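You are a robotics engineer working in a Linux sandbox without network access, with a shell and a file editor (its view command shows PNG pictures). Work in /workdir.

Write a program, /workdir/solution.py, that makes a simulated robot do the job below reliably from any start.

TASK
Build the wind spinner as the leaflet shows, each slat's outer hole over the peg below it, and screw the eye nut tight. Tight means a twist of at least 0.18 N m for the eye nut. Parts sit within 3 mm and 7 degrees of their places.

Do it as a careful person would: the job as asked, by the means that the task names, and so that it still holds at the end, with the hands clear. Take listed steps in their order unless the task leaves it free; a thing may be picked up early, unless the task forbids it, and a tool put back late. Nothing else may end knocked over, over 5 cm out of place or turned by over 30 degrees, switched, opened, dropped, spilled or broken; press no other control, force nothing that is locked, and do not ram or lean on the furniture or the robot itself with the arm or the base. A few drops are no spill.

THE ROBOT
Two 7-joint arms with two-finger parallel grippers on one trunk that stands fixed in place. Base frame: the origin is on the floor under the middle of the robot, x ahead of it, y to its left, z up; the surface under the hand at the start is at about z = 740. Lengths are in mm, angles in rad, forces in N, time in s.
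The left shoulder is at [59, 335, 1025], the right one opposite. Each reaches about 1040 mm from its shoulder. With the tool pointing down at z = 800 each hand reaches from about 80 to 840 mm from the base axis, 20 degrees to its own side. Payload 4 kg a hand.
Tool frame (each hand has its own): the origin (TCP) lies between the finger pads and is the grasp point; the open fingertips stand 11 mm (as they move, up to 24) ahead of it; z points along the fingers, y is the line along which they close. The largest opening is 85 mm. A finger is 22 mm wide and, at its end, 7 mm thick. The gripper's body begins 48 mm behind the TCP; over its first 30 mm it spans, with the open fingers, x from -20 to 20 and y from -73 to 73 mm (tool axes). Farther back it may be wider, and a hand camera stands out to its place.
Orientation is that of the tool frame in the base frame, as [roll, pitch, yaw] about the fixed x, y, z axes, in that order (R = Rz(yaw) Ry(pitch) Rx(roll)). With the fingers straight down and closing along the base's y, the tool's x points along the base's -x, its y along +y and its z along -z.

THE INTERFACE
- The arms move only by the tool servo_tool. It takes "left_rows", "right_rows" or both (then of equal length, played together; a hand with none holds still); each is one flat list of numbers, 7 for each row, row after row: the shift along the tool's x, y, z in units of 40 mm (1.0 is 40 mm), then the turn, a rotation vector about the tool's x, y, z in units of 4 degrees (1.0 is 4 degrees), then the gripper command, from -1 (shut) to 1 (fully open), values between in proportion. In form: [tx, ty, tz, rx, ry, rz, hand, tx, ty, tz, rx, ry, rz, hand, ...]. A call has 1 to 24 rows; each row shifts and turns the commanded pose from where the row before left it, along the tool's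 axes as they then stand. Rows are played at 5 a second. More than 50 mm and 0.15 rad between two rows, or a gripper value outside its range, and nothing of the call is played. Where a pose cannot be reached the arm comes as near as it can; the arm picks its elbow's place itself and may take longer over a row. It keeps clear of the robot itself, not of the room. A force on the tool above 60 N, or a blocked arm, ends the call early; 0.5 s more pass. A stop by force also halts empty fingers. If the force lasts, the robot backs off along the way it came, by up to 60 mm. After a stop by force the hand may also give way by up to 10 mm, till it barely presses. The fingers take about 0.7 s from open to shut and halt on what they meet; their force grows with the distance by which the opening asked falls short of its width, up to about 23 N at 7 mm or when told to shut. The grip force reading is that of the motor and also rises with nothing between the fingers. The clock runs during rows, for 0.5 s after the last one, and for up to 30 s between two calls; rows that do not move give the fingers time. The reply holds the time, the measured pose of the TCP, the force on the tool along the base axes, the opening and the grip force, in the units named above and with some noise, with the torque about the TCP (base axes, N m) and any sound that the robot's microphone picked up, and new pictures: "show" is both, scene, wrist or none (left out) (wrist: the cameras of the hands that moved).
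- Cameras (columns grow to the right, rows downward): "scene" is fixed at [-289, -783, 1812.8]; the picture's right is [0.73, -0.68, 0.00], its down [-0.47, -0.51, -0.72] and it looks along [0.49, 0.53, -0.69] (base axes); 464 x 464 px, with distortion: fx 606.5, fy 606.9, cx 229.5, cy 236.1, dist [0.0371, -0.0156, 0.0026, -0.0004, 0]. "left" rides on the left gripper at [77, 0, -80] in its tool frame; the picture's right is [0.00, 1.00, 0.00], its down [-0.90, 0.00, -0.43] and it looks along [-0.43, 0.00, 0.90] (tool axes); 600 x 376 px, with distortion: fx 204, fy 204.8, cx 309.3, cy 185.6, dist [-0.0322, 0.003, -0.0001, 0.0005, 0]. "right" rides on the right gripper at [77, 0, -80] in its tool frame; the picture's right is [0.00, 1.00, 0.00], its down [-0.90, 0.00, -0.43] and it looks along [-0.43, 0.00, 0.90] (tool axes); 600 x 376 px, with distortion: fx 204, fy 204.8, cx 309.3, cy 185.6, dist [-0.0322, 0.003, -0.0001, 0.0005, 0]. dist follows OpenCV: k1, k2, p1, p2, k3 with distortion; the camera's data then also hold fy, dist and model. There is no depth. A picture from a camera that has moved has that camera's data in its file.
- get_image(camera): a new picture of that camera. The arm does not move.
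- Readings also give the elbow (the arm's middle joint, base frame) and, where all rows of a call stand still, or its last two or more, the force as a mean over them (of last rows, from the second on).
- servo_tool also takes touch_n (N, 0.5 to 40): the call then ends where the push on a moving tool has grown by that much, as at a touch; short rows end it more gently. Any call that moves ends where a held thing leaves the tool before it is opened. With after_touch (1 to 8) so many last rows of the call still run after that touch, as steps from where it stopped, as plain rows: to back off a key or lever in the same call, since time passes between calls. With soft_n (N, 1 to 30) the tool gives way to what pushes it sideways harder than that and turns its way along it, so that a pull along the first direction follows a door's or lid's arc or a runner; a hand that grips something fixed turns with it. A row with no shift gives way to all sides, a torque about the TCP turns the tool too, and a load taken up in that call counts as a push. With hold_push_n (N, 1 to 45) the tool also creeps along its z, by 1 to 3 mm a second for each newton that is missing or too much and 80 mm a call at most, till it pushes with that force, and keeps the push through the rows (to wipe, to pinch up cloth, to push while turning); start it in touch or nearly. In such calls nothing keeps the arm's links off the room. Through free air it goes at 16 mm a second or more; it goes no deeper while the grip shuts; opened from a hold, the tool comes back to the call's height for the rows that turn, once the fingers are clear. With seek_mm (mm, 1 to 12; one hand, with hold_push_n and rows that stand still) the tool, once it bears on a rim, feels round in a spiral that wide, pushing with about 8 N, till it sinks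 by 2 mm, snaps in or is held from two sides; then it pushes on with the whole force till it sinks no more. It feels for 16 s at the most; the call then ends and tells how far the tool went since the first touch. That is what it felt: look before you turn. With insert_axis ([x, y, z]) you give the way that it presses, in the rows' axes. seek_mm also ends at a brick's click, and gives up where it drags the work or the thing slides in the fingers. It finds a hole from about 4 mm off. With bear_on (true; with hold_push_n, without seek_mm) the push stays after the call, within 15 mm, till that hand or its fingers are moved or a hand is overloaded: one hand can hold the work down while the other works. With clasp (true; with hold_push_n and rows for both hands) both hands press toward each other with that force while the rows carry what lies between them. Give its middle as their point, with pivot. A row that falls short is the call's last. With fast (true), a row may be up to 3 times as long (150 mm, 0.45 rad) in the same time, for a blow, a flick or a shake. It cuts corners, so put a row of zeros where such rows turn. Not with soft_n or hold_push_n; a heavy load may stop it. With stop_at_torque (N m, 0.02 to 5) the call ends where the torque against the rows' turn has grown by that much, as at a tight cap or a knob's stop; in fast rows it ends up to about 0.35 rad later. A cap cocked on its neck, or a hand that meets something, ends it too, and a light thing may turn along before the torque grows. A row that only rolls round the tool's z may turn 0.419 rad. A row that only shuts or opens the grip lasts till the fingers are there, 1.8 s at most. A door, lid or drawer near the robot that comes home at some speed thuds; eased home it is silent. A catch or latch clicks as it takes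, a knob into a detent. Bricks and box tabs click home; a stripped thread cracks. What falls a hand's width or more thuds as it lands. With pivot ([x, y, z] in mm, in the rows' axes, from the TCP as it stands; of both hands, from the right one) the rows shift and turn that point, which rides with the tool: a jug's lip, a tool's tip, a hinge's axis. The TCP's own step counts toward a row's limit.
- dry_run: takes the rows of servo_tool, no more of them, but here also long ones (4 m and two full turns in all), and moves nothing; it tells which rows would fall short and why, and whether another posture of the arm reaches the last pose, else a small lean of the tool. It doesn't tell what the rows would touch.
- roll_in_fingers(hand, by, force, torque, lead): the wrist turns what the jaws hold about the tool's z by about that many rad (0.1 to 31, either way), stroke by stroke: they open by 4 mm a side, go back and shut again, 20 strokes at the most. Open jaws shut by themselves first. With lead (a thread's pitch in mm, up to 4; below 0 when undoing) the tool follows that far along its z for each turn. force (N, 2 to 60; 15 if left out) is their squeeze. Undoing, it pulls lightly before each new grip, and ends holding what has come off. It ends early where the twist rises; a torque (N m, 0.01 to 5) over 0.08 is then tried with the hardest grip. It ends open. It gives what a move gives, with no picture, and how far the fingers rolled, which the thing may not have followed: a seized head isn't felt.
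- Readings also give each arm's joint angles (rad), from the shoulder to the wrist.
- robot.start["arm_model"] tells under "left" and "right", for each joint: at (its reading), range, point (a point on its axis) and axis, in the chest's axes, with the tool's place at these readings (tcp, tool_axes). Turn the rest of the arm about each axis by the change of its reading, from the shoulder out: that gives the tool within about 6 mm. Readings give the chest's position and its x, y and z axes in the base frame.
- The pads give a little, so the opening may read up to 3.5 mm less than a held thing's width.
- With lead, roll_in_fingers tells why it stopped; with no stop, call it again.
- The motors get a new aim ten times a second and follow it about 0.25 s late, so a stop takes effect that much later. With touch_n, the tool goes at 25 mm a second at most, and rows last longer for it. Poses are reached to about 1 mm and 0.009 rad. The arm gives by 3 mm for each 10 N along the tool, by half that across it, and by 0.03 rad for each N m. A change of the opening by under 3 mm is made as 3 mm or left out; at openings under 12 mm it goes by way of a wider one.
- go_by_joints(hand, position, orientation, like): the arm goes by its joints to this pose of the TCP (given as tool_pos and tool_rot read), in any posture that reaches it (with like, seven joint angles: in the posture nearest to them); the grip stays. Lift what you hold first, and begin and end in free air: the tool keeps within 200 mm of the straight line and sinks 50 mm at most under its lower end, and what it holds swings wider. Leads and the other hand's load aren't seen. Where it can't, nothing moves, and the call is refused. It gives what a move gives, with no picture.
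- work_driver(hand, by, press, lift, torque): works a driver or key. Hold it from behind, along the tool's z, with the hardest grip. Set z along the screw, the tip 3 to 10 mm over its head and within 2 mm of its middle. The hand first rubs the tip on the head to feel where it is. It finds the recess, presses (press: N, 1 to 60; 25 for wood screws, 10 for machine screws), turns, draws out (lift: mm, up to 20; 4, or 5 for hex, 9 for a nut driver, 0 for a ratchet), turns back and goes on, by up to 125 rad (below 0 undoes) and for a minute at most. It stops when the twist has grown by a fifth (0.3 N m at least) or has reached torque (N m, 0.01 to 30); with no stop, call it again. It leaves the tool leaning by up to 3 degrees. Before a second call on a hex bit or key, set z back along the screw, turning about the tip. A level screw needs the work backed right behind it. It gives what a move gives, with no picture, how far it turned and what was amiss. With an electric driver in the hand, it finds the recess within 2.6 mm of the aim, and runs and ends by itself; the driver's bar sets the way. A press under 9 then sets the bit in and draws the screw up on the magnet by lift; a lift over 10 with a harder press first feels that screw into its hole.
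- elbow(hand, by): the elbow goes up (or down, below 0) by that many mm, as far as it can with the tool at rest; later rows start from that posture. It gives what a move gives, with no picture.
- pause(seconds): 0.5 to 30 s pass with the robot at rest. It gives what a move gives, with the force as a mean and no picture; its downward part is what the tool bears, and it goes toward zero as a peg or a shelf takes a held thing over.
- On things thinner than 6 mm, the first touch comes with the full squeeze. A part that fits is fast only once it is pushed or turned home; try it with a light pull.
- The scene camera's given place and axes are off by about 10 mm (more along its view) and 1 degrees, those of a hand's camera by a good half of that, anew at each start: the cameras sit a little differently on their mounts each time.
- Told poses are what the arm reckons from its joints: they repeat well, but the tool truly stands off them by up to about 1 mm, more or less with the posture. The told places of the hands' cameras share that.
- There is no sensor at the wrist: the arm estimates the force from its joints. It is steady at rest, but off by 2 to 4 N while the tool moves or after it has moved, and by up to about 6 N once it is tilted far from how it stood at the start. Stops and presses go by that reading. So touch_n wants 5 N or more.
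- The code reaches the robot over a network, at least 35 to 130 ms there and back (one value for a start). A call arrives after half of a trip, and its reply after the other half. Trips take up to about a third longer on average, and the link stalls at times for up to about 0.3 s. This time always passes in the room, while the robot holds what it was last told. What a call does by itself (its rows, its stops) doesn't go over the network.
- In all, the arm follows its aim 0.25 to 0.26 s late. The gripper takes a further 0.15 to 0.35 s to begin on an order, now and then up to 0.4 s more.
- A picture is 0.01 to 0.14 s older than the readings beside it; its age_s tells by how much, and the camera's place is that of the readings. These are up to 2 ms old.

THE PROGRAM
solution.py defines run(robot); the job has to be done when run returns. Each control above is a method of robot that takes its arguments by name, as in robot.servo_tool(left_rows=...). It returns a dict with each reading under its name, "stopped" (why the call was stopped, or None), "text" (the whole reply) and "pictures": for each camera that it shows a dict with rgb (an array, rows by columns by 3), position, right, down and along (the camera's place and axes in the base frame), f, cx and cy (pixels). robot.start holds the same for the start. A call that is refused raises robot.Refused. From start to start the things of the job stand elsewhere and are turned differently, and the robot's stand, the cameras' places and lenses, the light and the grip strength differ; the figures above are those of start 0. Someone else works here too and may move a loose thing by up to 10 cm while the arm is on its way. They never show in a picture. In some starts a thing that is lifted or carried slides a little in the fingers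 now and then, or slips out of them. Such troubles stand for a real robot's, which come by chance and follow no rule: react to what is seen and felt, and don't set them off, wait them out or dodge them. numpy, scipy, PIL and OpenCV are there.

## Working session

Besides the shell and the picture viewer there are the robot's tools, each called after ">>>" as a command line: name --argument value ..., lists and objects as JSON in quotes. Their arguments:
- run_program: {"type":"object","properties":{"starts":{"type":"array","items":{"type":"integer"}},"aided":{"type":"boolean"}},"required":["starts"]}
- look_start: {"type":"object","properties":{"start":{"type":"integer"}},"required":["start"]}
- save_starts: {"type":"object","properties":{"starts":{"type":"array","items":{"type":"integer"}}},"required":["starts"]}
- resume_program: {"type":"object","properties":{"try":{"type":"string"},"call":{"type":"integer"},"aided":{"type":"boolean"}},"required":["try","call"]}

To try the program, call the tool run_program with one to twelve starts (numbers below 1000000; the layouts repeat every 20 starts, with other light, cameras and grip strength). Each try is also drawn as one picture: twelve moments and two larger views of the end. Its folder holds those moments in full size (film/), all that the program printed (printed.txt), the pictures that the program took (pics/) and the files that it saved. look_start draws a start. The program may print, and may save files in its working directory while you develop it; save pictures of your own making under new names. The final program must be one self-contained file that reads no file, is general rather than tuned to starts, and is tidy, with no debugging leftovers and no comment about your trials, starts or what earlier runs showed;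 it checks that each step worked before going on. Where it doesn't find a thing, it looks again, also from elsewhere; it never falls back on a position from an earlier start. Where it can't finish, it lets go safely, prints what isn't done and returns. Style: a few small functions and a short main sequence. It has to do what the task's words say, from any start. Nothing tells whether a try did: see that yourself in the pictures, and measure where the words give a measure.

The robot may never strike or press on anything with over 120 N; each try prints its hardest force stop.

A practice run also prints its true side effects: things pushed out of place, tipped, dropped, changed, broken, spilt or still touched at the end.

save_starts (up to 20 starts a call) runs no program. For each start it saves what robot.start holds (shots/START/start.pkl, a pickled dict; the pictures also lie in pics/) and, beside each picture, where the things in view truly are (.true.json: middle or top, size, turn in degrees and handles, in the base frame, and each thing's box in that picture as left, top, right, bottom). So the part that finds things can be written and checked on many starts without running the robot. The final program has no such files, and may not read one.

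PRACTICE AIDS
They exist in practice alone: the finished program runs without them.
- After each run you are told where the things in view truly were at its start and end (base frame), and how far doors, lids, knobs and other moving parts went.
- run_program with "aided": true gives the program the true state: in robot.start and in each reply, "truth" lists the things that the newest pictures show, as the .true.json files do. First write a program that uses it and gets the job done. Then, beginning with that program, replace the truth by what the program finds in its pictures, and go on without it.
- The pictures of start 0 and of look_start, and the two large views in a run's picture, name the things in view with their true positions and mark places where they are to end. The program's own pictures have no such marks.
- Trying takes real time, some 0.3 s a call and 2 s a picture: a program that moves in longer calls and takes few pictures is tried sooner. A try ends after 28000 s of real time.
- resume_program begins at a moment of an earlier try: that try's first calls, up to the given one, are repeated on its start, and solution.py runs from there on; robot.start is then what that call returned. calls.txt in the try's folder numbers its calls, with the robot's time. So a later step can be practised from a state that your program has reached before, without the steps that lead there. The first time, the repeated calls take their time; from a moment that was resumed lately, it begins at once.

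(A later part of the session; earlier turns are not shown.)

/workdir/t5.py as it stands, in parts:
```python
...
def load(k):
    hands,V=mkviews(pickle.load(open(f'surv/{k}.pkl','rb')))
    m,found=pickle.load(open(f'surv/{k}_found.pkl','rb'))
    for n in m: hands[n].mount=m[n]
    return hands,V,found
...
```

View /workdir/start0/pics/000_scene.png

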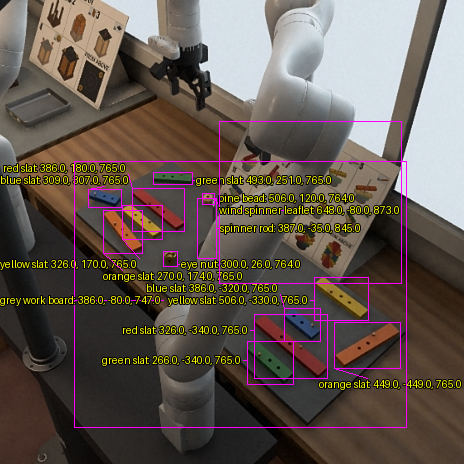

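```bash
cd /workdir; ls runs; ls runs/017_start0 | head -40; cat runs/017_start0/printed.txt | cut -c1-220 | head -130; nproc
```

```text
002_start1
003_start0
004_start0
005_start0
006_start0
007_start0
008_start0
009_start0
010_start0
011_start0
012_start0
013_start23
013_start37
014_start20
014_start21
014_start22
014_start24
014_start25
014_start26
014_start27
014_start28
014_start29
014_start30
014_start31
014_start32
015_start33
015_start34
015_start35
015_start36
015_start38
015_start39
016_start0
017_start0
017_start22
018_start22
019_start22
020_start22
021_start22
022_start22
023_start0
024_start0
025_start0
026_start0
027_start0
028_start0
calls.txt
film
film.png
log.pkl
pics
printed.txt
snap_138.pkl
snap_163.pkl
snap_198.pkl
snap_223.pkl
snap_249.pkl
snap_274.pkl
snap_298.pkl
snap_30.pkl
snap_324.pkl
snap_350.pkl
snap_373.pkl
snap_399.pkl
snap_54.pkl
snap_77.pkl
solution.py
[30 77s r44] survey 12 of 12 foot [386.81 -33.65 754.33] h-93.5 t0.0 ['nut [287.28  10.81 768.86] h139.6 t105.0']
[30 77s r44] == step 0 blue
[30 77s r44]   pick blue [ 386.11 -318.58  754.33] h89.9 t0.0 right lean 30 w28 op44 r9.5
[39 111s r59]   picked; hover fix [-0.74 -0.28 -0.25  0.03 -0.23 -0.08] r p[ 386.4 -270.3  990. ] F[-3.   2.7 -1.6] M[-0.53 -0.54  0.22] op27.9 gf23.1 
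[43 122s r67]    look 15 inhand [-2.33 -0.16  0.19 -0.2   0.48 -0.11] ag 0.84
[45 125s r69]    look 16 inhand [ 0.25  0.01  0.14  0.09 -0.19 -0.29] ag 0.84
[45 125s r69]    follow True rod moved [ 0.36 -0.61] rod-top [-0.08 -0.73] turn -0.7
[47 128s r72]    on rod; probe [ 0. -0.] r p[386.3 -49.6 953.4] F[-3.   2.4  1.2] M[-0.53 -0.21 -0.32] op27.9 gf22.3 
[49 136s r85]    set down; calls 2 height -0.3 r p[386.6 -49.6 803.8] F[-1.4  0.2  4.9] M[ 0.06 -0.05 -0.11] op27.9 gf23.1 
[53 141s r88]    inspect True [ 0.   -0.    0.   -0.    0.    0.34]
[54 142s r89] == step 1 green
[54 142s r89]   pick green [493.35 251.93 754.33] h131.6 t0.0 left lean 30 w28 op44 r9.3
[64 174s r103]   picked; hover fix [-0.59  0.28 -0.12  0.03  0.03 -0.05] l p[460.4 288.6 990. ] F[-1.   0.3 -0.5] M[-0.11 -0.14  0.12] op27.9 gf22.6 
[66 177s r105]    look 19 inhand [ 0.04 -0.45  0.52  0.02 -0.05  0.28] ag 0.86
[68 179s r107]    look 20 inhand [-0.42 -0.12  0.02 -0.13  0.09  0.11] ag 0.92
[68 179s r107]    follow True rod moved [-0.01 -0.58] rod-top [ 0.01 -0.25] turn 0.1
[70 183s r110]    on rod; probe [0. 0.] l p[383.1 -20.9 953.4] F[-0.2 -1.2  0.9] M[0.25 0.01 0.04] op27.9 gf22.5 
[72 190s r119]    set down; calls 2 height 0.1 l p[383.  -21.7 817. ] F[-0.2  2.3  7.8] M[-0.03  0.31 -0.08] op27.9 gf22.9 
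[76 195s r123]    inspect True [ 0.    0.    0.    0.    0.   -0.27]
[77 196s r123] == step 2 yellow
[77 196s r124]   pick yellow [326.22 171.03 754.33] h90.0 t0.0 left lean 30 w28 op44 r8.4
[88 218s r133]   picked; hover fix [-0.36  0.23  0.19  0.04  0.1  -0.12] l p[326.  121.6 990.2] F[ 0.   0.9 -0.2] M[-0.05  0.13 -0.15] op27.9 gf22.9 
[90 220s r134] REFUSED go_by_joints it found no way there; nothing moved
[95 232s r142]    look 23 inhand [-1.77  0.7   0.09 -0.08  0.06  0.07] ag 0.87
[97 234s r144]    look 24 inhand [ 0.12  0.08  0.04  0.13  0.03 -0.02] ag 0.9
[97 234s r144]    follow True rod moved [0.07 0.07] rod-top [ 0.22 -0.76] turn -0.1
Trying again: the part has moved too far in the fingers.
[97 234s r144]   lay down
[102 245s r154]   stopped: servo_tool stopped in row 16 (left hand): the force on the tool changed by as much as was asked; the commanded pose now lies on the row's line, as far along as the tool got
[107 254s r158]   laid yellow [465.78 202.23 754.34] h-89.9 t0.0
[138 338s r193]    follow True rod moved [ 0.03 -0.35] rod-top [ 0.2  -1.12] turn 0.0
[138 338s r198] survey 10 of 10 foot [387.14 -33.   754.33] h-94.3 t0.0 ['nut [287.51  10.61 768.98] h140.6 t104.5']
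[138 338s r198] == step 2 yellow
[138 338s r198]   pick yellow [466.15 202.54 754.33] h-89.8 t0.0 left lean 30 w28 op44 r9.2
[148 374s r216]   picked; hover fix [-0.05 -0.2   0.14  0.05  0.17 -0.04] l p[465.3 251.1 989.9] F[-0.5 -0.4 -0.3] M[ 0.28 -0.09 -0.07] op27.9 gf23.1 
[152 382s r223]    look 41 inhand [ 1.15  0.32  0.44 -0.02 -0.17  0.04] ag 0.86
[154 384s r225]    look 42 inhand [-0.22  0.29 -0.47 -0.04  0.13  0.16] ag 0.88
[154 384s r225]    follow True rod moved [-0.24  0.27] rod-top [ 0.09 -0.63] turn -0.0
[156 387s r226]    on rod; probe [ 0. -0.] l p[378.3 -22.8 953.5] F[-0.6  0.9  0.3] M[ 0.03  0.02 -0.06] op27.9 gf22.5 
[158 394s r239]    set down; calls 2 height -0.1 l p[378.2 -23.2 830.3] F[-0.2  1.3  4.8] M[ 0.06  0.13 -0.14] op27.9 gf23.3 
[162 399s r244]    inspect True [ 0.   -0.    0.    0.    0.    0.06]
[163 400s r245] == step 3 orange
[163 400s r245]   pick nut [287.51  10.61 768.98] h140.6 t104.5 left lean 110 w23.5 op39.5 r4.4
[174 425s r259]   picked; hover fix [ 0.54 -0.26 -0.14  0.09  2.13 -0.49] l p[282.2   5.  990. ] F[-0.3  0.4 -0.2] M[ 0.07 -0.01 -0.04] op23.9 gf22.4 
[174 425s r259]   hand over
[175 426s r260]    look 45 inhand [ 0.2   0.16  0.12  1.94 -0.05 -0.2 ] ag 0.81
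[179 436s r266]    look 46 inhand [-0.08 -0.96 -0.49  0.51 -0.17 -0.2 ] ag 0.94
[186 449s r273]   handed over r p[ 466.3   74.2 1036.8] F[-5.1  0.9  1.7] M[-0.02 -0.22 -0.64] op6.8 gf22.4 
[188 456s r278]    look 47 inhand [-0.4   0.07 -2.15  0.03  0.84 -0.  ] ag 1.0
[188 456s r278]   lay down
[193 470s r292]   stopped: servo_tool stopped in row 16 (right hand): the force on the tool changed by as much as was asked; the commanded pose now lies on the row's line, as far along as the tool got
[198 480s r296]   laid nut [ 465.67 -199.27  754.33] h-134.1 t0.0
[198 480s r296] == step 3 orange
[198 480s r296]   pick orange [270.29 174.91 754.33] h-99.1 t0.0 left lean 30 w28 op44 r9.2
[208 509s r310]   picked; hover fix [ 0.07 -0.04  0.07 -0.03  0.09 -0.14] l p[262.1 126.4 990.1] F[0.7 1.  1.2] M[-0.14  0.09 -0.25] op27.9 gf22.8 
[212 518s r316]    look 50 inhand [ 0.57 -0.46  0.04  0.02 -0.   -0.11] ag 0.88
[214 520s r318]    look 51 inhand [ 0.02 -0.2  -0.29 -0.25 -0.17  0.04] ag 0.85
[214 520s r318]    follow True rod moved [-0.04 -0.07] rod-top [-0.46  0.27] turn 0.0
[216 523s r321]    on rod; probe [-0.  0.] l p[375.3 -28.2 954. ] F[ 0.5  0.2 -0.8] M[-0.02  0.04  0.06] op27.9 gf22.8 
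[218 530s r331]    set down; calls 2 height -0.3 l p[375.3 -27.7 843.3] F[-0.8  1.   5.2] M[0.18 0.09 0.09] op27.9 gf22.4 
[222 534s r336]    inspect True [-0.  0.  0.  0.  0.  0.]
[223 536s r336] == step 4 red
[223 536s r336]   pick red [386.35 180.88 754.33] h-90.0 t0.0 left lean 30 w28 op44 r9.3
[234 560s r349]   picked; hover fix [ 0.36 -0.46 -0.39  0.01  0.25 -0.04] l p[385.4 229.9 989.8] F[-1.  -0.5  1. ] M[ 0.21 -0.01  0.01] op27.9 gf22.8 
[238 574s r360]    look 54 inhand [ 1.01  0.66  0.43 -0.14 -0.05 -0.08] ag 0.92
[240 576s r362]    look 55 inhand [-0.08  0.12  0.21  0.08 -0.09  0.01] ag 0.88
[240 576s r362]    follow True rod moved [-0.07  0.37] rod-top [ 0.2  -0.35] turn -0.0
[242 579s r365]    on rod; probe [ 0. -0.] l p[372.4 -31.8 953.1] F[0.1 1.8 0.2] M[-0.28  0.04 -0.1 ] op27.9 gf22.5 
[244 585s r380]    set down; calls 2 height 0.2 l p[372.5 -31.7 855.9] F[0.6 0.7 5.9] M[ 0.   -0.03 -0.01] op27.9 gf22.6 
[248 590s r387]    inspect True [ 0.  -0.   0.   0.   0.  -0.1]
[249 591s r387] == step 5 red
[249 591s r387]   pick red [ 326.19 -338.6   754.33] h90.0 t0.0 right lean 30 w28 op44 r9.7
[259 611s r404]   picked; hover fix [-1.06 -0.23 -0.24  0.03 -0.07 -0.1 ] r p[ 326.6 -290.7  990.1] F[-2.8 -1.8 -2.1] M[ 0.09 -0.52  0.29] op27.9 gf22.5 
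[263 617s r410]    look 58 inhand [-1.35 -0.8  -0.03  0.19  0.34  0.05] ag 0.84
[265 619s r412]    look 59 inhand [ 0.1  -0.02 -0.17 -0.39 -0.01 -0.07] ag 0.88
[265 619s r412]    follow True rod moved [0.68 0.17] rod-top [ 0.38 -0.8 ] turn 0.1
[267 622s r415]    on rod; probe [0. 0.] r p[372.4 -37.  953.3] F[-3.6  1.   2.2] M[-0.22 -0.32  0.07] op27.9 gf22.9 
[269 628s r427]    set down; calls 2 height -0.1 r p[372.1 -36.1 869.5] F[-2.3 -0.4  6.8] M[-0.18 -0.23 -0.03] op27.9 gf23.0 
[273 632s r438]    inspect True [0.   0.   0.   0.   0.   0.12]
[274 633s r438] == step 6 orange
[274 633s r439]   pick orange [ 448.93 -447.82  754.33] h170.2 t0.0 right lean 20 w28 op44 r9.9
[283 650s r455]   picked; hover fix [ 0.13  0.59  0.08 -0.05 -0.   -0.1 ] r p[ 482.4 -454.4  989.7] F[-2.3  1.  -1.4] M[-0.14 -0.37 -0.07] op27.9 gf22.5 
[287 659s r465]    look 62 inhand [-0.28  0.61  0.19 -0.56 -0.02 -0.04] ag 0.87
[289 661s r467]    look 63 inhand [-0.23  0.04 -0.15  0.09 -0.02 -0.04] ag 0.9
[289 661s r467]    follow True rod moved [0.12 0.24] rod-top [ 0.88 -0.31] turn 0.0
[291 664s r471]    on rod; probe [0. 0.] r p[379.4 -39.2 953.7] F[-2.9 -0.6  3. ] M[-0.07 -0.43 -0.06] op27.9 gf23.0 
[293 669s r502]    set down; calls 2 height -0.1 r p[379.3 -38.8 882.3] F[-2.4 -2.5  9.9] M[-0.13 -0.17  0.07] op27.9 gf23.1 
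[297 674s r514]    inspect True [0.  0.  0.  0.  0.  0.2]
[298 675s r514] == step 7 yellow
[298 675s r514]   pick yellow [ 506.09 -328.69  754.33] h-90.0 t0.0 right lean 20 w28 op44 r9.9
[309 698s r528]   picked; hover fix [ 0.42  0.31  0.28  0.07  0.06 -0.12] r p[ 506.1 -363.7  989.9] F[-3.5  1.7 -0.8] M[-0.23 -0.48 -0.3 ] op27.9 gf23.1 
[313 712s r540]    look 66 inhand [ 0.23 -0.53 -0.14  0.24  0.28 -0.06] ag 0.98
[315 716s r543]    look 67 inhand [-0.03 -0.25 -0.1  -0.07  0.02 -0.06] ag 0.93
[315 716s r543]    follow True rod moved [-0.5   0.02] rod-top [ 0.39 -0.48] turn 0.0
[317 718s r547]    on rod; probe [0. 0.] r p[380.5 -42.3 954.6] F[-3.3  1.2  2.6] M[-0.29 -0.36 -0.22] op27.9 gf23.0 
[319 723s r563]    set down; calls 2 height -0.5 r p[381.2 -41.9 895.2] F[-1.7  0.2  6.7] M[-0.08 -0.35 -0.09] op27.9 gf23.3 
[323 728s r573]    inspect True [ 0.    0.    0.    0.    0.   -0.05]
[324 728s r573] == step 8 green
[324 728s r573]   pick green [ 266.47 -338.53  754.33] h-90.0 t0.0 right lean 30 w28 op44 r8.5
[335 748s r598]   picked; hover fix [ 0.68 -0.4  -0.25  0.01  0.19 -0.13] r p[ 265.8 -290.2  989.6] F[-3.1  0.9 -0.7] M[-0.22 -0.61  0.33] op27.9 gf22.8 
[339 760s r610]    look 70 inhand [ 2.2   0.36  0.11 -0.4  -0.35 -0.71] ag 0.97
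[341 763s r612]    look 71 inhand [-0.39 -0.12  0.12  0.03  0.1   0.06] ag 0.92
[341 763s r612]    follow True rod moved [-0.08  0.02] rod-top [-0.08  0.02] turn 0.0
[343 766s r618]    on rod; probe [-0.  0.] r p[381.5 -48.5 953.5] F[-1.1  0.8  3.2] M[-0.47  0.03 -0.08] op27.9 gf22.7 
[345 769s r632]    set down; calls 2 height -0.8 r p[381.4 -48.9 907.4] F[-3.   2.6  6. ] M[-0.44 -0.44 -0.31] op27.9 gf22.1 
[349 774s r642]    inspect True [-0.    0.    0.    0.    0.    0.53]
[350 775s r642] == step 9 blue
[350 775s r642]   pick blue [309.33 307.89 754.33] h-67.1 t0.0 left lean 20 w28 op44 r9.6
[360 800s r655]   picked; hover fix [-0.19 -0.25 -0.12 -0.   -0.04  0.04] l p[321.9 276.8 990.6] F[0.  0.  0.2] M[ 0.17  0.05 -0.15] op27.9 gf22.8 
[362 803s r658]    look 74 inhand [-0.2  -0.25 -0.13 -0.18  0.24  0.04] ag 0.95
[364 805s r660]    look 75 inhand [-0.05  0.16  0.32 -0.17  0.02  0.01] ag 0.98
[364 805s r660]    follow True rod moved [ 0.1  -0.49] rod-top [-0.12  0.05] turn -0.1
[366 808s r672]    on rod; probe [-0.  0.] l p[386.6 -44.8 953.2] F[1.4 0.6 1.5] M[0.15 0.33 0.  ] op27.9 gf22.6 
[368 811s r691]    set down; calls 2 height -0.8 l p[386.7 -44.5 920.5] F[-0.9  0.9  4.6] M[ 0.04 -0.03  0.05] op27.9 gf23.0 
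[372 815s r700]    inspect True [-0.    0.    0.    0.    0.    0.04]
[373 816s r701] == step 10 bead
[373 816s r702]   pick bead [506.47 120.56 754.33] h0.3 t0.0 left lean 0 w30 op46 r9.5
[382 834s r713]   picked; hover fix [ 0.15  0.11 -0.16  0.04 -0.03 -0.  ] l p[506.5 121.2 989.7] F[ 0.3 -0.4 -0.3] M[ 0.27  0.1  -0.17] op30.1 gf22.7 
[386 844s r719]    look 78 inhand [ 0.87 -0.16  0.5   0.16 -0.6   0.  ] ag 0.82
[388 846s r721]    look 79 inhand [ 0.12  0.2   0.27 -0.02 -0.1   0.  ] ag 0.84
[388 846s r722]    follow True rod moved [-0.08 -0.38] rod-top [-0.09  0.21] turn 0.0
[390 849s r733]    on rod; probe [-0.  0.] l p[387.1 -35.4 951.1] F[-1.6  1.2  1.3] M[0.21 0.05 0.06] op30.1 gf22.5 
[392 850s r759]   stopped: servo_tool stopped in row 6 (left hand): the force on the tool changed by as much as was asked; the commanded pose now lies on the row's line, as far along as the tool got
[394 854s r800]    set down; calls 4 height -1.0 l p[387.6 -35.6 931.2] F[-0.9  2.6  4.8] M[-0.05  0.17 -0.05] op30.1 gf23.2 
[398 859s r816]    inspect True [ 0. -0.  0.  0.  0.  0.]
[399 859s r816] ready for nut
Stopped: nut. Not done: nut.
2
```

```bash
cd /workdir; for r in 025 026 027; do echo "=== $r"; awk '/^    finally: pickle.dump\(LOG/{f=1;next} f' runs/${r}_start0/solution.py; cut -c1-200 runs/${r}_start0/printed.txt | head -70; done
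```

```text
=== 025
def tr(h):
    return [t for t in h.reading.get('truth',[]) if 'nut' in t['name'] or 'rod' in t['name']] if isinstance(h.reading.get('truth'),list) else h.reading.get('truth')
def _run(robot):
    b=resume(robot,'/workdir/runs/024_start0',418); h=b.hands[1]
    top,seat=pickle.load(open('/workdir/runs/024_start0/top.pkl','rb'))
    for probe in [(0,0),(0,-1.4),(1.4,0),(-1.4,0),(0,1.4)]:
        h.must_go(raised(top@shift(*probe),3)@inv(h.grip))
        h.feel(raised(top@shift(*probe),-8)@inv(h.grip),7,stride=2); say('touch',probe,height_over(h,top),state(h))
        if height_over(h,top)<-2: break
        h.must_go(raised(top@shift(*probe),3)@inv(h.grip))
    N=level(h.pose@h.grip); hold=inv(h.grip)
    for k in range(16):
        hgt=height_over(h,top); press=3
        if hgt<-7.7: break
        ran=h.go(*[raised(N,-press-a/360)@turn('z',-a)@hold for a in (8,90,180)],swing=8.3,stop_at_torque=0.25); say('turn',round(height_over(h,top),2),state(h),h.read('joint angles')[6])
        if not ran and h.reading['stopped']: break
        N=raised(N,-0.5); h.go(N@turn('z',180)@hold); h.set_gap(46)
        hold=Nut('nut',N).proper_grasps()[int(hold[0,0]>0)].pose
        h.play([[0,0,0,0,0,-22.5/4,46/42.5-1]]*8); h.aim=h.aim@turn('z',180); h.gap=46; h.go(N@hold)
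        h.set_gap(0)
    h.go(h.aim,show='wrist'); print(tr(h))
    snap(b); pickle.dump((top,N,hold),open('top.pkl','wb')); say('end',state(h))
Traceback (most recent call last):
  File "solution.py", line 1507, in run
    try: _run(Counted(robot))
         ~~~~^^^^^^^^^^^^^^^^
  File "solution.py", line 1516, in _run
    h.must_go(raised(top@shift(*probe),3)@inv(h.grip))
    ~~~~~~~~~^^^^^^^^^^^^^^^^^^^^^^^^^^^^^^^^^^^^^^^^^
  File "solution.py", line 713, in must_go
    raise Mishap(f'the {self.name} hand was stopped on its way')
<run_path>.Mishap: the right hand was stopped on its way
Traceback (most recent call last):
  File "solution.py", line 1507, in run
    try: _run(Counted(robot))
         ~~~~^^^^^^^^^^^^^^^^
  File "solution.py", line 1516, in _run
    h.must_go(raised(top@shift(*probe),3)@inv(h.grip))
    ~~~~~~~~~^^^^^^^^^^^^^^^^^^^^^^^^^^^^^^^^^^^^^^^^^
  File "solution.py", line 713, in must_go
    raise Mishap(f'the {self.name} hand was stopped on its way')
<run_path>.Mishap: the right hand was stopped on its way

=== 026
def tr(h):
    return [t for t in h.reading.get('truth',[]) if 'nut' in t['name'] or 'rod' in t['name']] if isinstance(h.reading.get('truth'),list) else h.reading.get('truth')
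def _run(robot):
    b=resume(robot,'/workdir/runs/024_start0',418); h=b.hands[1]
    top,seat=pickle.load(open('/workdir/runs/024_start0/top.pkl','rb'))
    for probe in [(0,0),(0,-1.4),(1.4,0),(-1.4,0),(0,1.4)]:
        h.must_go(raised(top@shift(*probe),3)@inv(h.grip))
        h.feel(raised(top@shift(*probe),-8)@inv(h.grip),7,stride=2); say('touch',probe,height_over(h,top),state(h))
        if height_over(h,top)<-2: break
        h.must_go(raised(top@shift(*probe),3)@inv(h.grip))
    N=level(h.pose@h.grip); hold=inv(h.grip)
    for k in range(16):
        hgt=height_over(h,top); press=3
        if hgt<-7.7: break
        ran=h.go(*[raised(N,-press-a/360)@turn('z',-a)@hold for a in (8,90,180)],swing=8.3,stop_at_torque=0.25); say('turn',round(height_over(h,top),2),state(h),h.read('joint angles')[6])
        if not ran and h.reading['stopped']: break
        N=raised(N,-0.5); h.go(N@turn('z',180)@hold); h.set_gap(46)
        hold=Nut('nut',N).proper_grasps()[int(hold[0,0]>0)].pose
        h.play([[0,0,0,0,0,-22.5/4,46/42.5-1]]*8); h.aim=h.aim@turn('z',180); h.gap=46; h.go(N@hold)
        h.set_gap(0)
    h.go(h.aim,show='wrist'); print(tr(h))
    snap(b); pickle.dump((top,N,hold),open('top.pkl','wb')); say('end',state(h))
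[420 903s r55] touch (0, 0) -3.241882000617693 r p[387.2 -35.2 970.3] F[-0.6 -2.2  0. ] M[ 0.   -0.2   0.04] op6.8 gf22.6 stopped in row 6 (right hand): the force on the tool changed by as much as was
[421 908s r94] turn -3.74 r p[387.2 -34.9 969.8] F[-6.   1.   1.7] M[-0.28 -0.73 -0.17] op6.8 gf23.0  -1.559
[427 922s r159] turn -2.65 r p[387.1 -34.8 970.9] F[-5.4  0.9  7.4] M[-0.31 -0.6   0.  ] op6.8 gf23.1  -1.869
[433 934s r213] turn -2.65 r p[387.1 -34.8 970.9] F[-3.6 -1.9  5.5] M[ 0.04 -0.38  0.  ] op6.8 gf22.8  -1.965
[439 947s r266] turn -3.05 r p[386.9 -34.4 970.5] F[-4.5 -0.1  7.6] M[-0.18 -0.45  0.01] op6.8 gf22.8  -1.976
[445 959s r321] turn -2.65 r p[386.9 -34.3 970.9] F[-4.3  1.4  6.4] M[-0.41 -0.43  0.04] op6.8 gf22.7  -2.004
[451 972s r373] turn -2.85 r p[387.2 -34.7 970.7] F[-1.7  3.   5.6] M[-0.39 -0.08  0.05] op6.8 gf22.5  -2.03
[457 985s r433] turn -2.94 r p[387.2 -34.3 970.6] F[-4.6  0.8  3.4] M[-0.15 -0.56  0.04] op6.8 gf22.2  -2.056
[463 998s r487] turn -2.54 r p[387.3 -33.9 971. ] F[-4.8  1.   7.6] M[-0.19 -0.52 -0.01] op6.8 gf22.5  -2.063
[469 1012s r552] turn -2.64 r p[387.3 -34.3 970.9] F[-3.8  1.1  6.7] M[-0.25 -0.54 -0.08] op6.8 gf22.5  -2.089
[475 1024s r608] turn -2.64 r p[387.  -34.2 970.9] F[-1.   0.6  5.4] M[-0.07 -0.07  0.06] op6.8 gf23.8  -2.121
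[{'name': 'spinner rod', 'centre': [387.0, -35.0, 845.0], 'size': [80.0, 80.0, 179.0], 'yaw': 85.0, 'tilt': 0, 'foot_top_z': [755.0, 935.0]}, {'name': 'eye nut', 'centre': [387.0, -35.0, 948.0], 'size
[481 1033s r638] end r p[388.4 -37.4 963.3] F[-0.2  3.8  1.6] M[-0.36 -0.45 -0.01] op6.8 gf22.8 
=== 027
def tr(h):
    return [(t['name'],t['yaw'],t['centre']) for t in h.reading.get('truth',[]) if 'nut' in t['name'] or 'rod' in t['name'] or 'bead' in t['name']]
def _run(robot):
    b=resume(robot,'/workdir/runs/026_start0',481); h=b.hands[1]
    h.aim=h.pose; h.set_gap(46); T=pointing_down(h.pose); T[:3,3]=[387.1,-35.0,966.5]
    h.must_go(T); h.set_gap(0); h.go(raised(h.aim,-8)); say(state(h))
    for k in range(40):
        if k and k%15==0:
            h.go(raised(h.aim,8)); h.set_gap(46); h.must_go(h.aim@turn('z',-90),h.aim@turn('z',-180)); h.set_gap(0);h.go(raised(h.aim,-8))
        h.go(h.aim@turn('z',12),show='wrist'); say(k,round(heading(h.pose[:,0]),1),state(h),tr(h))
        if abs(h.read('moment')[2])>0.7: break
    print(h.reading['text'])
[485 1038s r598] r p[387.2 -34.8 966.5] F[-2.1  1.5 16.8] M[-0.38 -0.7   0.1 ] op6.8 gf23.2 
[486 1039s r606] 0 119.7 r p[387.3 -34.7 966.3] F[-2.7  0.  15.9] M[-0.48 -0.5   0.18] op6.8 gf23.1  [('spinner rod', 84.0, [387.0, -35.0, 845.0]), ('pine bead', 18.0, [387.0, -34.0, 916.0]), ('eye nu
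[487 1040s r614] 1 108.0 r p[387.1 -34.4 965.7] F[-3.9 -1.9 15.1] M[-0.11 -0.64  0.18] op6.8 gf23.2  [('pine bead', 18.0, [387.0, -34.0, 916.0]), ('eye nut', -72.0, [387.0, -35.0, 948.0])]
[488 1041s r622] 2 95.9 r p[387.1 -34.4 965.6] F[-1.9 -0.8 13.6] M[ 0.   -0.58  0.21] op6.8 gf22.9  [('pine bead', 18.0, [387.0, -34.0, 916.0]), ('eye nut', -84.0, [387.0, -35.0, 948.0])]
[489 1042s r630] 3 83.7 r p[387.1 -34.5 965.5] F[-0.6  0.8 12.6] M[-0.22 -0.37  0.14] op6.8 gf23.1  [('pine bead', 18.0, [387.0, -34.0, 916.0]), ('eye nut', -96.0, [387.0, -35.0, 948.0])]
[490 1042s r638] 4 72.1 r p[387.1 -34.4 965.4] F[-0.5  0.6 14. ] M[-0.33 -0.3   0.01] op6.8 gf22.6  [('spinner rod', 84.0, [387.0, -35.0, 845.0]), ('pine bead', 18.0, [387.0, -34.0, 916.0]), ('eye nut
[491 1044s r647] 5 60.0 r p[387.2 -34.4 965.2] F[ 0.4 -0.6 14.9] M[-0.21 -0.15  0.09] op6.8 gf22.3  [('pine bead', 18.0, [387.0, -34.0, 916.0]), ('eye nut', -120.0, [387.0, -35.0, 948.0])]
[492 1044s r655] 6 47.8 r p[387.3 -34.6 965.2] F[-1.4  0.1 14.2] M[ 0.   -0.41  0.05] op6.8 gf23.3  [('pine bead', 18.0, [387.0, -34.0, 916.0]), ('eye nut', -132.0, [387.0, -35.0, 948.0])]
[493 1045s r663] 7 35.7 r p[387.2 -34.7 965.1] F[-1.3  0.1 13.5] M[-0.14 -0.54  0.14] op6.8 gf22.8  [('pine bead', 18.0, [387.0, -34.0, 916.0]), ('eye nut', -144.0, [387.0, -35.0, 947.0])]
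[494 1046s r671] 8 23.8 r p[387.3 -34.6 965. ] F[-3.3  0.8 12.7] M[-0.21 -0.74  0.04] op6.8 gf22.4  [('pine bead', 18.0, [387.0, -34.0, 916.0]), ('eye nut', -156.0, [387.0, -35.0, 947.0])]
[495 1047s r679] 9 11.8 r p[387.3 -34.6 964.9] F[-3.2  1.3 12.1] M[-0.35 -0.76 -0.03] op6.8 gf23.0  [('pine bead', 18.0, [387.0, -34.0, 916.0]), ('eye nut', -168.0, [387.0, -35.0, 947.0])]
[496 1048s r686] 10 -0.3 r p[387.3 -34.6 964.8] F[-1.3 -0.4 12.3] M[-0.06 -0.51 -0.07] op6.8 gf22.7  [('spinner rod', 84.0, [387.0, -35.0, 845.0]), ('pine bead', 18.0, [387.0, -34.0, 916.0]), ('eye nu
[497 1049s r694] 11 -12.3 r p[387.3 -34.7 964.7] F[-0.4 -1.3 10.9] M[-0.03 -0.36  0.02] op6.8 gf22.9  [('spinner rod', 84.0, [387.0, -35.0, 845.0]), ('pine bead', 18.0, [387.0, -34.0, 916.0]), ('eye n
[498 1050s r702] 12 -24.1 r p[387.3 -34.7 964.4] F[-0.5 -1.7 13.2] M[-0.11 -0.45 -0.05] op6.8 gf22.8  [('spinner rod', 84.0, [387.0, -35.0, 845.0]), ('pine bead', 18.0, [387.0, -34.0, 916.0]), ('eye n
[499 1051s r710] 13 -36.4 r p[387.3 -34.7 964.3] F[-1.3 -0.1 13.2] M[-0.07 -0.5   0.05] op6.8 gf22.8  [('spinner rod', 84.0, [387.0, -35.0, 845.0]), ('pine bead', 18.0, [387.0, -34.0, 916.0]), ('eye n
[500 1052s r718] 14 -48.0 r p[387.3 -34.7 964.2] F[-2.5  1.5 12.6] M[-0.39 -0.49  0.11] op6.8 gf23.0  [('pine bead', 18.0, [387.0, -34.0, 916.0]), ('eye nut', 132.0, [387.0, -35.0, 947.0])]
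[507 1064s r752] 15 120.2 r p[386.  -34.9 964.4] F[-3.3 -3.3 16.8] M[-0.06 -0.42  0.19] op6.8 gf22.8  [('spinner rod', 85.0, [386.0, -35.0, 845.0]), ('pine bead', 18.0, [386.0, -34.0, 916.0]), ('eye n
[508 1065s r761] 16 108.2 r p[385.9 -34.8 964.3] F[-4.2 -3.6 16.7] M[-0.07 -0.44  0.08] op6.8 gf22.9  [('spinner rod', 85.0, [386.0, -35.0, 845.0]), ('pine bead', 18.0, [386.0, -34.0, 916.0]), ('eye n
[509 1066s r769] 17 95.9 r p[386.  -34.8 964.1] F[-3.1 -2.7 17.7] M[-0.24 -0.28  0.13] op6.8 gf22.9  [('pine bead', 18.0, [386.0, -34.0, 916.0]), ('eye nut', 96.0, [386.0, -35.0, 947.0])]
[510 1067s r777] 18 84.2 r p[386.  -34.8 964. ] F[-4.1 -1.8 16.6] M[-0.1  -0.48  0.11] op6.8 gf22.6  [('pine bead', 18.0, [386.0, -34.0, 916.0]), ('eye nut', 84.0, [386.0, -35.0, 947.0])]
[511 1068s r785] 19 72.3 r p[386.1 -34.8 963.7] F[-4.  -1.2 14. ] M[-0.3  -0.49  0.  ] op6.8 gf22.6  [('spinner rod', 85.0, [386.0, -35.0, 845.0]), ('pine bead', 18.0, [386.0, -34.0, 916.0]), ('eye nu
[512 1068s r793] 20 60.1 r p[386.1 -34.7 963.6] F[-3.3 -0.3 13.3] M[-0.65 -0.51  0.  ] op6.8 gf22.5  [('pine bead', 18.0, [386.0, -34.0, 916.0]), ('eye nut', 60.0, [386.0, -35.0, 947.0])]
[513 1070s r801] 21 48.3 r p[386.  -34.6 963.5] F[-5.  -1.3 13. ] M[-0.37 -0.63 -0.01] op6.8 gf22.6  [('pine bead', 18.0, [386.0, -34.0, 916.0]), ('eye nut', 48.0, [386.0, -34.0, 947.0])]
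[514 1070s r809] 22 36.2 r p[385.9 -34.6 963.4] F[-7.2 -2.4 14.5] M[-0.1  -0.88  0.05] op6.8 gf22.8  [('pine bead', 18.0, [386.0, -34.0, 916.0]), ('eye nut', 36.0, [386.0, -34.0, 947.0])]
[515 1071s r817] 23 24.2 r p[385.9 -34.6 963.3] F[-5.8 -0.4 16.6] M[-0.29 -0.53  0.09] op6.8 gf23.0  [('pine bead', 18.0, [386.0, -34.0, 916.0]), ('eye nut', 24.0, [386.0, -34.0, 947.0])]
[516 1072s r825] 24 12.0 r p[385.8 -34.6 963.2] F[-5.6 -2.2 16.3] M[-0.1  -0.65  0.06] op6.8 gf22.6  [('pine bead', 18.0, [386.0, -34.0, 916.0]), ('eye nut', 12.0, [386.0, -34.0, 947.0])]
[517 1073s r830] 25 0.4 r p[385.8 -34.6 963.2] F[-6.3 -0.5 14.8] M[-0.34 -0.56  0.05] op6.8 gf22.9  [('spinner rod', 85.0, [386.0, -35.0, 845.0]), ('pine bead', 18.0, [386.0, -34.0, 916.0]), ('eye nut
[518 1074s r833] 26 -11.7 r p[385.8 -34.5 963.1] F[-7.4 -1.7 15.2] M[-0.3  -0.55  0.04] op6.8 gf22.9  [('spinner rod', 85.0, [386.0, -34.0, 845.0]), ('pine bead', 18.0, [386.0, -34.0, 916.0]), ('eye n
[519 1075s r836] 27 -23.8 r p[385.8 -34.4 963.1] F[-6.1 -2.5 15.9] M[-0.09 -0.42  0.15] op6.8 gf22.5  [('spinner rod', 85.0, [386.0, -34.0, 845.0]), ('pine bead', 18.0, [386.0, -34.0, 916.0]), ('eye n
[520 1076s r839] 28 -35.6 r p[385.8 -34.3 963. ] F[-4.9 -2.8 13.9] M[ 0.03 -0.32  0.25] op7.1 gf22.4  [('spinner rod', 85.0, [386.0, -34.0, 845.0]), ('pine bead', 18.0, [386.0, -34.0, 916.0]), ('eye n
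[521 1077s r842] 29 -47.7 r p[385.9 -34.2 963. ] F[-5.2 -1.9 13.8] M[-0.05 -0.42  0.19] op7.1 gf22.7  [('pine bead', 17.0, [386.0, -34.0, 916.0]), ('eye nut', -47.0, [386.0, -34.0, 947.0])]
[528 1088s r853] 30 120.1 r p[386.6 -35.2 962.9] F[-1.8 -2.6 16.8] M[-0.15 -0.29  0.11] op7.1 gf22.9  [('spinner rod', 84.0, [386.0, -35.0, 845.0]), ('pine bead', 17.0, [386.0, -34.0, 916.0]), ('eye n
[529 1089s r856] 31 108.3 r p[386.5 -35.2 962.9] F[-1.6 -2.  16.2] M[-0.26 -0.11  0.2 ] op7.1 gf23.0  [('spinner rod', 84.0, [386.0, -35.0, 845.0]), ('pine bead', 17.0, [386.0, -34.0, 916.0]), ('eye n
[530 1090s r858] 32 96.3 r p[386.4 -35.1 962.8] F[-2.8 -1.6 16.4] M[-0.16 -0.41  0.21] op7.1 gf23.3  [('pine bead', 17.0, [386.0, -34.0, 916.0]), ('eye nut', -83.0, [386.0, -35.0, 947.0])]
[531 1091s r861] 33 84.3 r p[386.2 -35.2 962.7] F[-3.4 -1.2 14.8] M[-0.15 -0.57  0.35] op7.1 gf22.6  [('pine bead', 17.0, [386.0, -34.0, 916.0]), ('eye nut', -95.0, [386.0, -34.0, 947.0])]
[532 1092s r863] 34 72.5 r p[385.2 -34.8 962.4] F[-3.3 -0.8 13.3] M[-0.23 -0.35  0.33] op7.1 gf22.8  [('pine bead', 15.0, [386.0, -34.0, 916.0]), ('eye nut', -107.0, [386.0, -34.0, 947.0])]
[533 1093s r866] 35 60.9 r p[385.3 -34.3 962.3] F[-5.5  0.3 14.2] M[-0.06 -0.62  0.39] op7.1 gf22.8  [('pine bead', 12.0, [386.0, -33.0, 916.0]), ('eye nut', -118.0, [386.0, -33.0, 947.0])]
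[534 1094s r868] 36 48.4 r p[385.9 -33.6 961.6] F[-1.3  1.3 14.2] M[-0.21 -0.19  0.34] op7.1 gf23.3  [('pine bead', 0.0, [386.0, -33.0, 916.0]), ('eye nut', -130.0, [386.0, -33.0, 947.0])]
[535 1095s r870] 37 36.6 r p[385.6 -33.8 960.8] F[-3.4  2.8 11.4] M[-0.19 -0.34  0.4 ] op7.1 gf22.8  [('pine bead', -9.0, [386.0, -33.0, 916.0]), ('eye nut', -142.0, [386.0, -34.0, 947.0])]
[536 1096s r873] 38 24.6 r p[385.5 -33.7 960.8] F[-4.2  0.2 14.6] M[-0.18 -0.22  0.35] op7.1 gf22.5  [('pine bead', -19.0, [386.0, -33.0, 916.0]), ('eye nut', -154.0, [386.0, -34.0, 947.0])]
[537 1097s r875] 39 12.5 r p[386.  -34.2 960.8] F[-1.3  1.7 13.7] M[-0.34 -0.12  0.28] op7.1 gf23.0  [('pine bead', -30.0, [387.0, -34.0, 916.0]), ('eye nut', -166.0, [387.0, -34.0, 947.0])]
time: 1097.0
left_tool_pos: [379.9, 519.7, 1060.1]
left_tool_rot: [3.142, 0.0, -1.051]
left_wrist_force: [0.2, -0.2, 0.6]
left_moment: [0.18, 0.15, -0.04]
left_opening: 84.9
left_grip_force: 0.1
left_joint angles: [-0.529, 0.157, 0.012, 1.641, -0.002, 1.344, 1.592]
left_elbow: [114.2, 368.0, 1440.0]
right_tool_pos: [386.0, -34.2, 960.8]
right_tool_rot: [3.142, -0.007, 0.218]
right_wrist_force: [-1.3, 1.7, 13.7]
right_moment: [-0.34, -0.12, 0.28]
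right_opening: 7.1
right_grip_force: 23.0
right_joint angles: [-0.01, 0.799, -1.377, 1.632, 0.803, 1.386, -1.25]
right_elbow: [357.1, -344.1, 1323.0]
right joints allow a turn about the tool's z of: [2.443, -4.712]
chest position: [-0.2, 0.1, 1025.0]
chest axes: [[1.0, 0.0, 0.0002], [0.0, 1.0, 0.0], [-0.0002, 0.0, 1.0]]
```

```bash
cd /workdir; cut -c1-200 runs/028_start0/printed.txt | head -24; tail -22 runs/026_start0/trace.txt | cut -c1-230; python -c "
import pickle
s=pickle.load(open('shots/0/start.pkl','rb'))
print(s['arm_model']['left']['range'])"; grep -ho 'gf[0-9.]*' runs/017_start22/trace.txt | sort | uniq -c | sort -rn | head
```

```text
[487 1107s r330] r p[387.  -34.6 962.3] F[-0.7 -1.5  1.8] M[-0.2  -0.2   0.05] op6.8 gf22.9 
[488 1109s r334] r p[387.  -34.8 960.8] F[-2.2 -8.7 40.9] M[-0.31 -0.04  0.18] op6.8 gf22.8 
[489 1110s r337] 0 -179.0 r p[384.1 -32.3 960.9] F[-7.8 -6.4 40.8] M[-0.04 -0.06  0.55] op7.1 gf22.9  [('bead', -39.0), (' nut', -178.0)]
[490 1111s r340] 1 169.0 r p[385.7 -30.2 960.7] F[-1.7 -0.2 37.5] M[-0.21 -0.06  0.63] op7.1 gf23.0  [('bead', -47.0), (' nut', 170.0)]
[491 1112s r344] 2 157.2 r p[385.5 -30.1 960.7] F[-2.8 -0.1 39.4] M[-0.37 -0.23  0.66] op7.8 gf23.0  [('bead', -53.0), (' nut', 159.0)]
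[492 1113s r347] 3 145.1 r p[386.  -29.8 960.7] F[-2.4  0.5 39.6] M[-0.44  0.    0.69] op7.8 gf23.2  [('bead', -64.0), (' nut', 147.0)]
[493 1114s r350] 4 133.0 r p[386.4 -30.  960.7] F[-1.3  0.1 40. ] M[-0.45 -0.11  0.56] op7.8 gf22.3  [('bead', -76.0), (' nut', 135.0)]
[494 1114s r352] 5 120.9 r p[386.5 -30.  960.7] F[-6.  -0.5 39.2] M[-0.46 -0.6   0.51] op7.8 gf23.0  [('bead', -88.0), (' nut', 123.0)]
[495 1116s r355] 6 109.0 r p[386.9 -29.8 960.7] F[-3.1  1.1 39.9] M[-0.53 -0.31  0.63] op7.8 gf23.0  [('bead', -99.0), (' nut', 111.0)]
[496 1116s r358] 7 97.2 r p[386.8 -30.  960.7] F[-2.5 -0.6 39.3] M[-0.39 -0.15  0.69] op7.8 gf22.3  [('bead', -111.0), (' nut', 100.0)]
[497 1117s r361] 8 85.1 r p[386.9 -30.  960.7] F[-1.8 -0.6 40.5] M[-0.4  -0.16  0.73] op7.8 gf23.3  [('bead', -123.0), (' nut', 88.0)]
[498 1118s r365] 9 73.2 r p[387.3 -29.4 960.8] F[-2.9 -1.8 38.1] M[-0.2  -0.25  0.73] op7.8 gf22.7  [('bead', -134.0), (' nut', 76.0)]
[499 1119s r368] 10 61.0 r p[387.4 -29.3 960.8] F[-2.6  0.3 36.8] M[-0.31 -0.35  0.68] op8.1 gf22.4  [('bead', -146.0), (' nut', 64.0)]
[500 1120s r371] 11 49.1 r p[387.7 -29.2 960.9] F[-4.   0.4 39. ] M[-0.36 -0.54  0.7 ] op8.1 gf22.7  [('bead', -158.0), (' nut', 52.0)]
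[501 1121s r374] 12 37.2 r p[387.6 -29.5 960.9] F[-1.5 -1.  39.6] M[-0.34 -0.1   0.7 ] op7.8 gf22.7  [('bead', -170.0), (' nut', 40.0)]
[502 1122s r378] 13 25.0 r p[387.6 -28.9 960.9] F[-4.5 -0.3 38.8] M[-0.27 -0.41  0.52] op7.8 gf23.1  [('bead', 177.0), (' nut', 28.0)]
[503 1123s r381] 14 12.9 r p[388.1 -29.5 961. ] F[ 0.4 -1.5 39.3] M[-0.4   0.02  0.52] op7.8 gf23.0  [('bead', 165.0), (' nut', 15.0)]
ht_grip_force: 23.0
right_joint angles: [0.061, 0.653, -1.129, 1.628, 0.628, 1.25, -1.087]
right_elbow: [311.0, -323.0, 1363.0]
right joints allow a turn about the tool's z of: [3.665, -4.712]
chest position: [-0.5, -0.0, 1024.7]
chest axes: [[1.0, 0.0, 0.0005], [0.0, 1.0, 0.0], [-0.0005, 0.0, 1.0]]
   not arrived: miss [-0.01 -1.2  -4.19 -0.15 -0.26 -0.09]
469 1012.0 servo r n22 {'stop_at_torque': 0.25} p[387.3 -34.3 970.9] r[-179.8    0.1  -47.8] F[-3.8  1.1  6.7] M[-0.25 -0.54 -0.08] op6.8 gf22.5 q[ 0.07  0.62 -1.09  1.61  0.57  1.26 -2.09] 
   not arrived: miss [ 0.29 -1.8  -7.29 -0.22  0.08 -0.29]
470 1012.8 servo r n1  p[387.2 -35.  970.8] r[-179.8    0.2  -47.8] F[-2.9  3.3  0.9] M[-0.14 -0.57 -0.08] op6.8 gf22.9 q[ 0.05  0.62 -1.11  1.61  0.58  1.27 -2.1 ] 
   not arrived: miss [ 0.39 -1.1  -4.19 -0.31 -0.   -0.29]
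471 1013.9 servo r n1  p[387.3 -34.9 970.8] r[179.7   0.2 -47.8] F[-2.6  2.   0.7] M[-0.36 -0.57 -0.1 ] op46.5 gf0.1 q[ 0.06  0.63 -1.1   1.6   0.58  1.28 -2.1 ] 
   not arrived: miss [ 0.29 -1.2  -4.19  0.09 -0.35 -0.29]
472 1017.2 servo r n8  p[387.5 -35.  971.4] r[179.9  -0.3 132.2] F[-2.5  0.   0. ] M[-0.07 -0.51 -0.02] op46.5 gf0.1 q[ 0.01  1.11 -1.8   1.61  1.1   1.76  0.59] 
473 1018.0 servo r n1  p[387.8 -35.2 971.3] r[-180.    -0.3  131.9] F[-2.4  0.5  0.1] M[-0.13 -0.52  0.  ] op46.5 gf0.0 q[ 0.01  1.11 -1.8   1.61  1.1   1.76  0.59] 
   not arrived: miss [-0.21 -0.9  -4.69 -0.23 -0.17  0.03]
474 1019.5 servo r n1  p[387.8 -35.1 971.4] r[-180.    -0.3  131.9] F[-2.3  0.7  0.4] M[-0.13 -0.52 -0.01] op6.8 gf22.7 q[ 0.01  1.11 -1.8   1.6   1.1   1.76  0.59] 
   not arrived: miss [-0.21 -1.   -4.79 -0.23 -0.17  0.03]
475 1024.5 servo r n22 {'stop_at_torque': 0.25} p[387.  -34.2 970.9] r[-179.9    0.3  -47.7] F[-1.   0.6  5.4] M[-0.07 -0.07  0.06] op6.8 gf23.8 q[ 0.04  0.65 -1.15  1.61  0.6   1.29 -2.12] 
   not arrived: miss [ 0.59 -1.9  -7.79 -0.27 -0.12 -0.35]
476 1025.2 servo r n1  p[387.  -34.3 970.9] r[-179.6    0.2  -48. ] F[-2.2  2.2 13.8] M[0.09 0.08 0.07] op6.8 gf23.3 q[ 0.04  0.64 -1.14  1.61  0.6   1.28 -2.13] 
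   not arrived: miss [ 0.59 -1.8  -4.79 -0.38  0.17 -0.06]
477 1027.0 servo r n1  p[387.  -34.3 970.9] r[-179.7    0.2  -48. ] F[-0.4 -0.4  0.9] M[-0.04 -0.06  0.05] op46.5 gf0.1 q[ 0.04  0.64 -1.14  1.61  0.6   1.28 -2.12] 
   not arrived: miss [ 0.59 -1.8  -4.79 -0.34  0.12 -0.12]
478 1030.3 servo r n8  p[387.9 -37.5 963.4] r[180.   -0.1 132. ] F[-2.9  1.5  0.7] M[-0.27 -0.53 -0.01] op46.5 gf0.0 q[ 0.01  1.14 -1.81  1.62  1.12  1.76  0.57] 
479 1031.1 servo r n1  p[387.8 -37.4 963.2] r[-180.     0.   131.8] F[-2.8  1.6  0.8] M[-0.26 -0.52 -0.02] op46.5 gf0.0 q[ 0.01  1.14 -1.81  1.62  1.12  1.76  0.57] 
480 1032.6 servo r n1  p[388.4 -37.4 963.3] r[179.9   0.2 131.7] F[-0.2  3.9  1.6] M[-0.42 -0.47  0.  ] op6.8 gf23.1 q[ 0.01  1.14 -1.81  1.62  1.12  1.76  0.57] 
481 1033.3 servo r n1  p[388.4 -37.4 963.3] r[179.9   0.1 131.7] F[-0.2  3.8  1.6] M[-0.36 -0.45 -0.01] op6.8 gf22.8 q[ 0.01  1.14 -1.81  1.62  1.12  1.76  0.57] 
[[-3.05433, 3.05433], [-2.19911, 2.19911], [-3.05433, 3.05433], [0.03491, 2.53073], [-3.05433, 3.05433], [-2.04204, 2.04204], [-3.05433, 3.05433]]grep: runs/017_start22/trace.txt: No such file or directory
```

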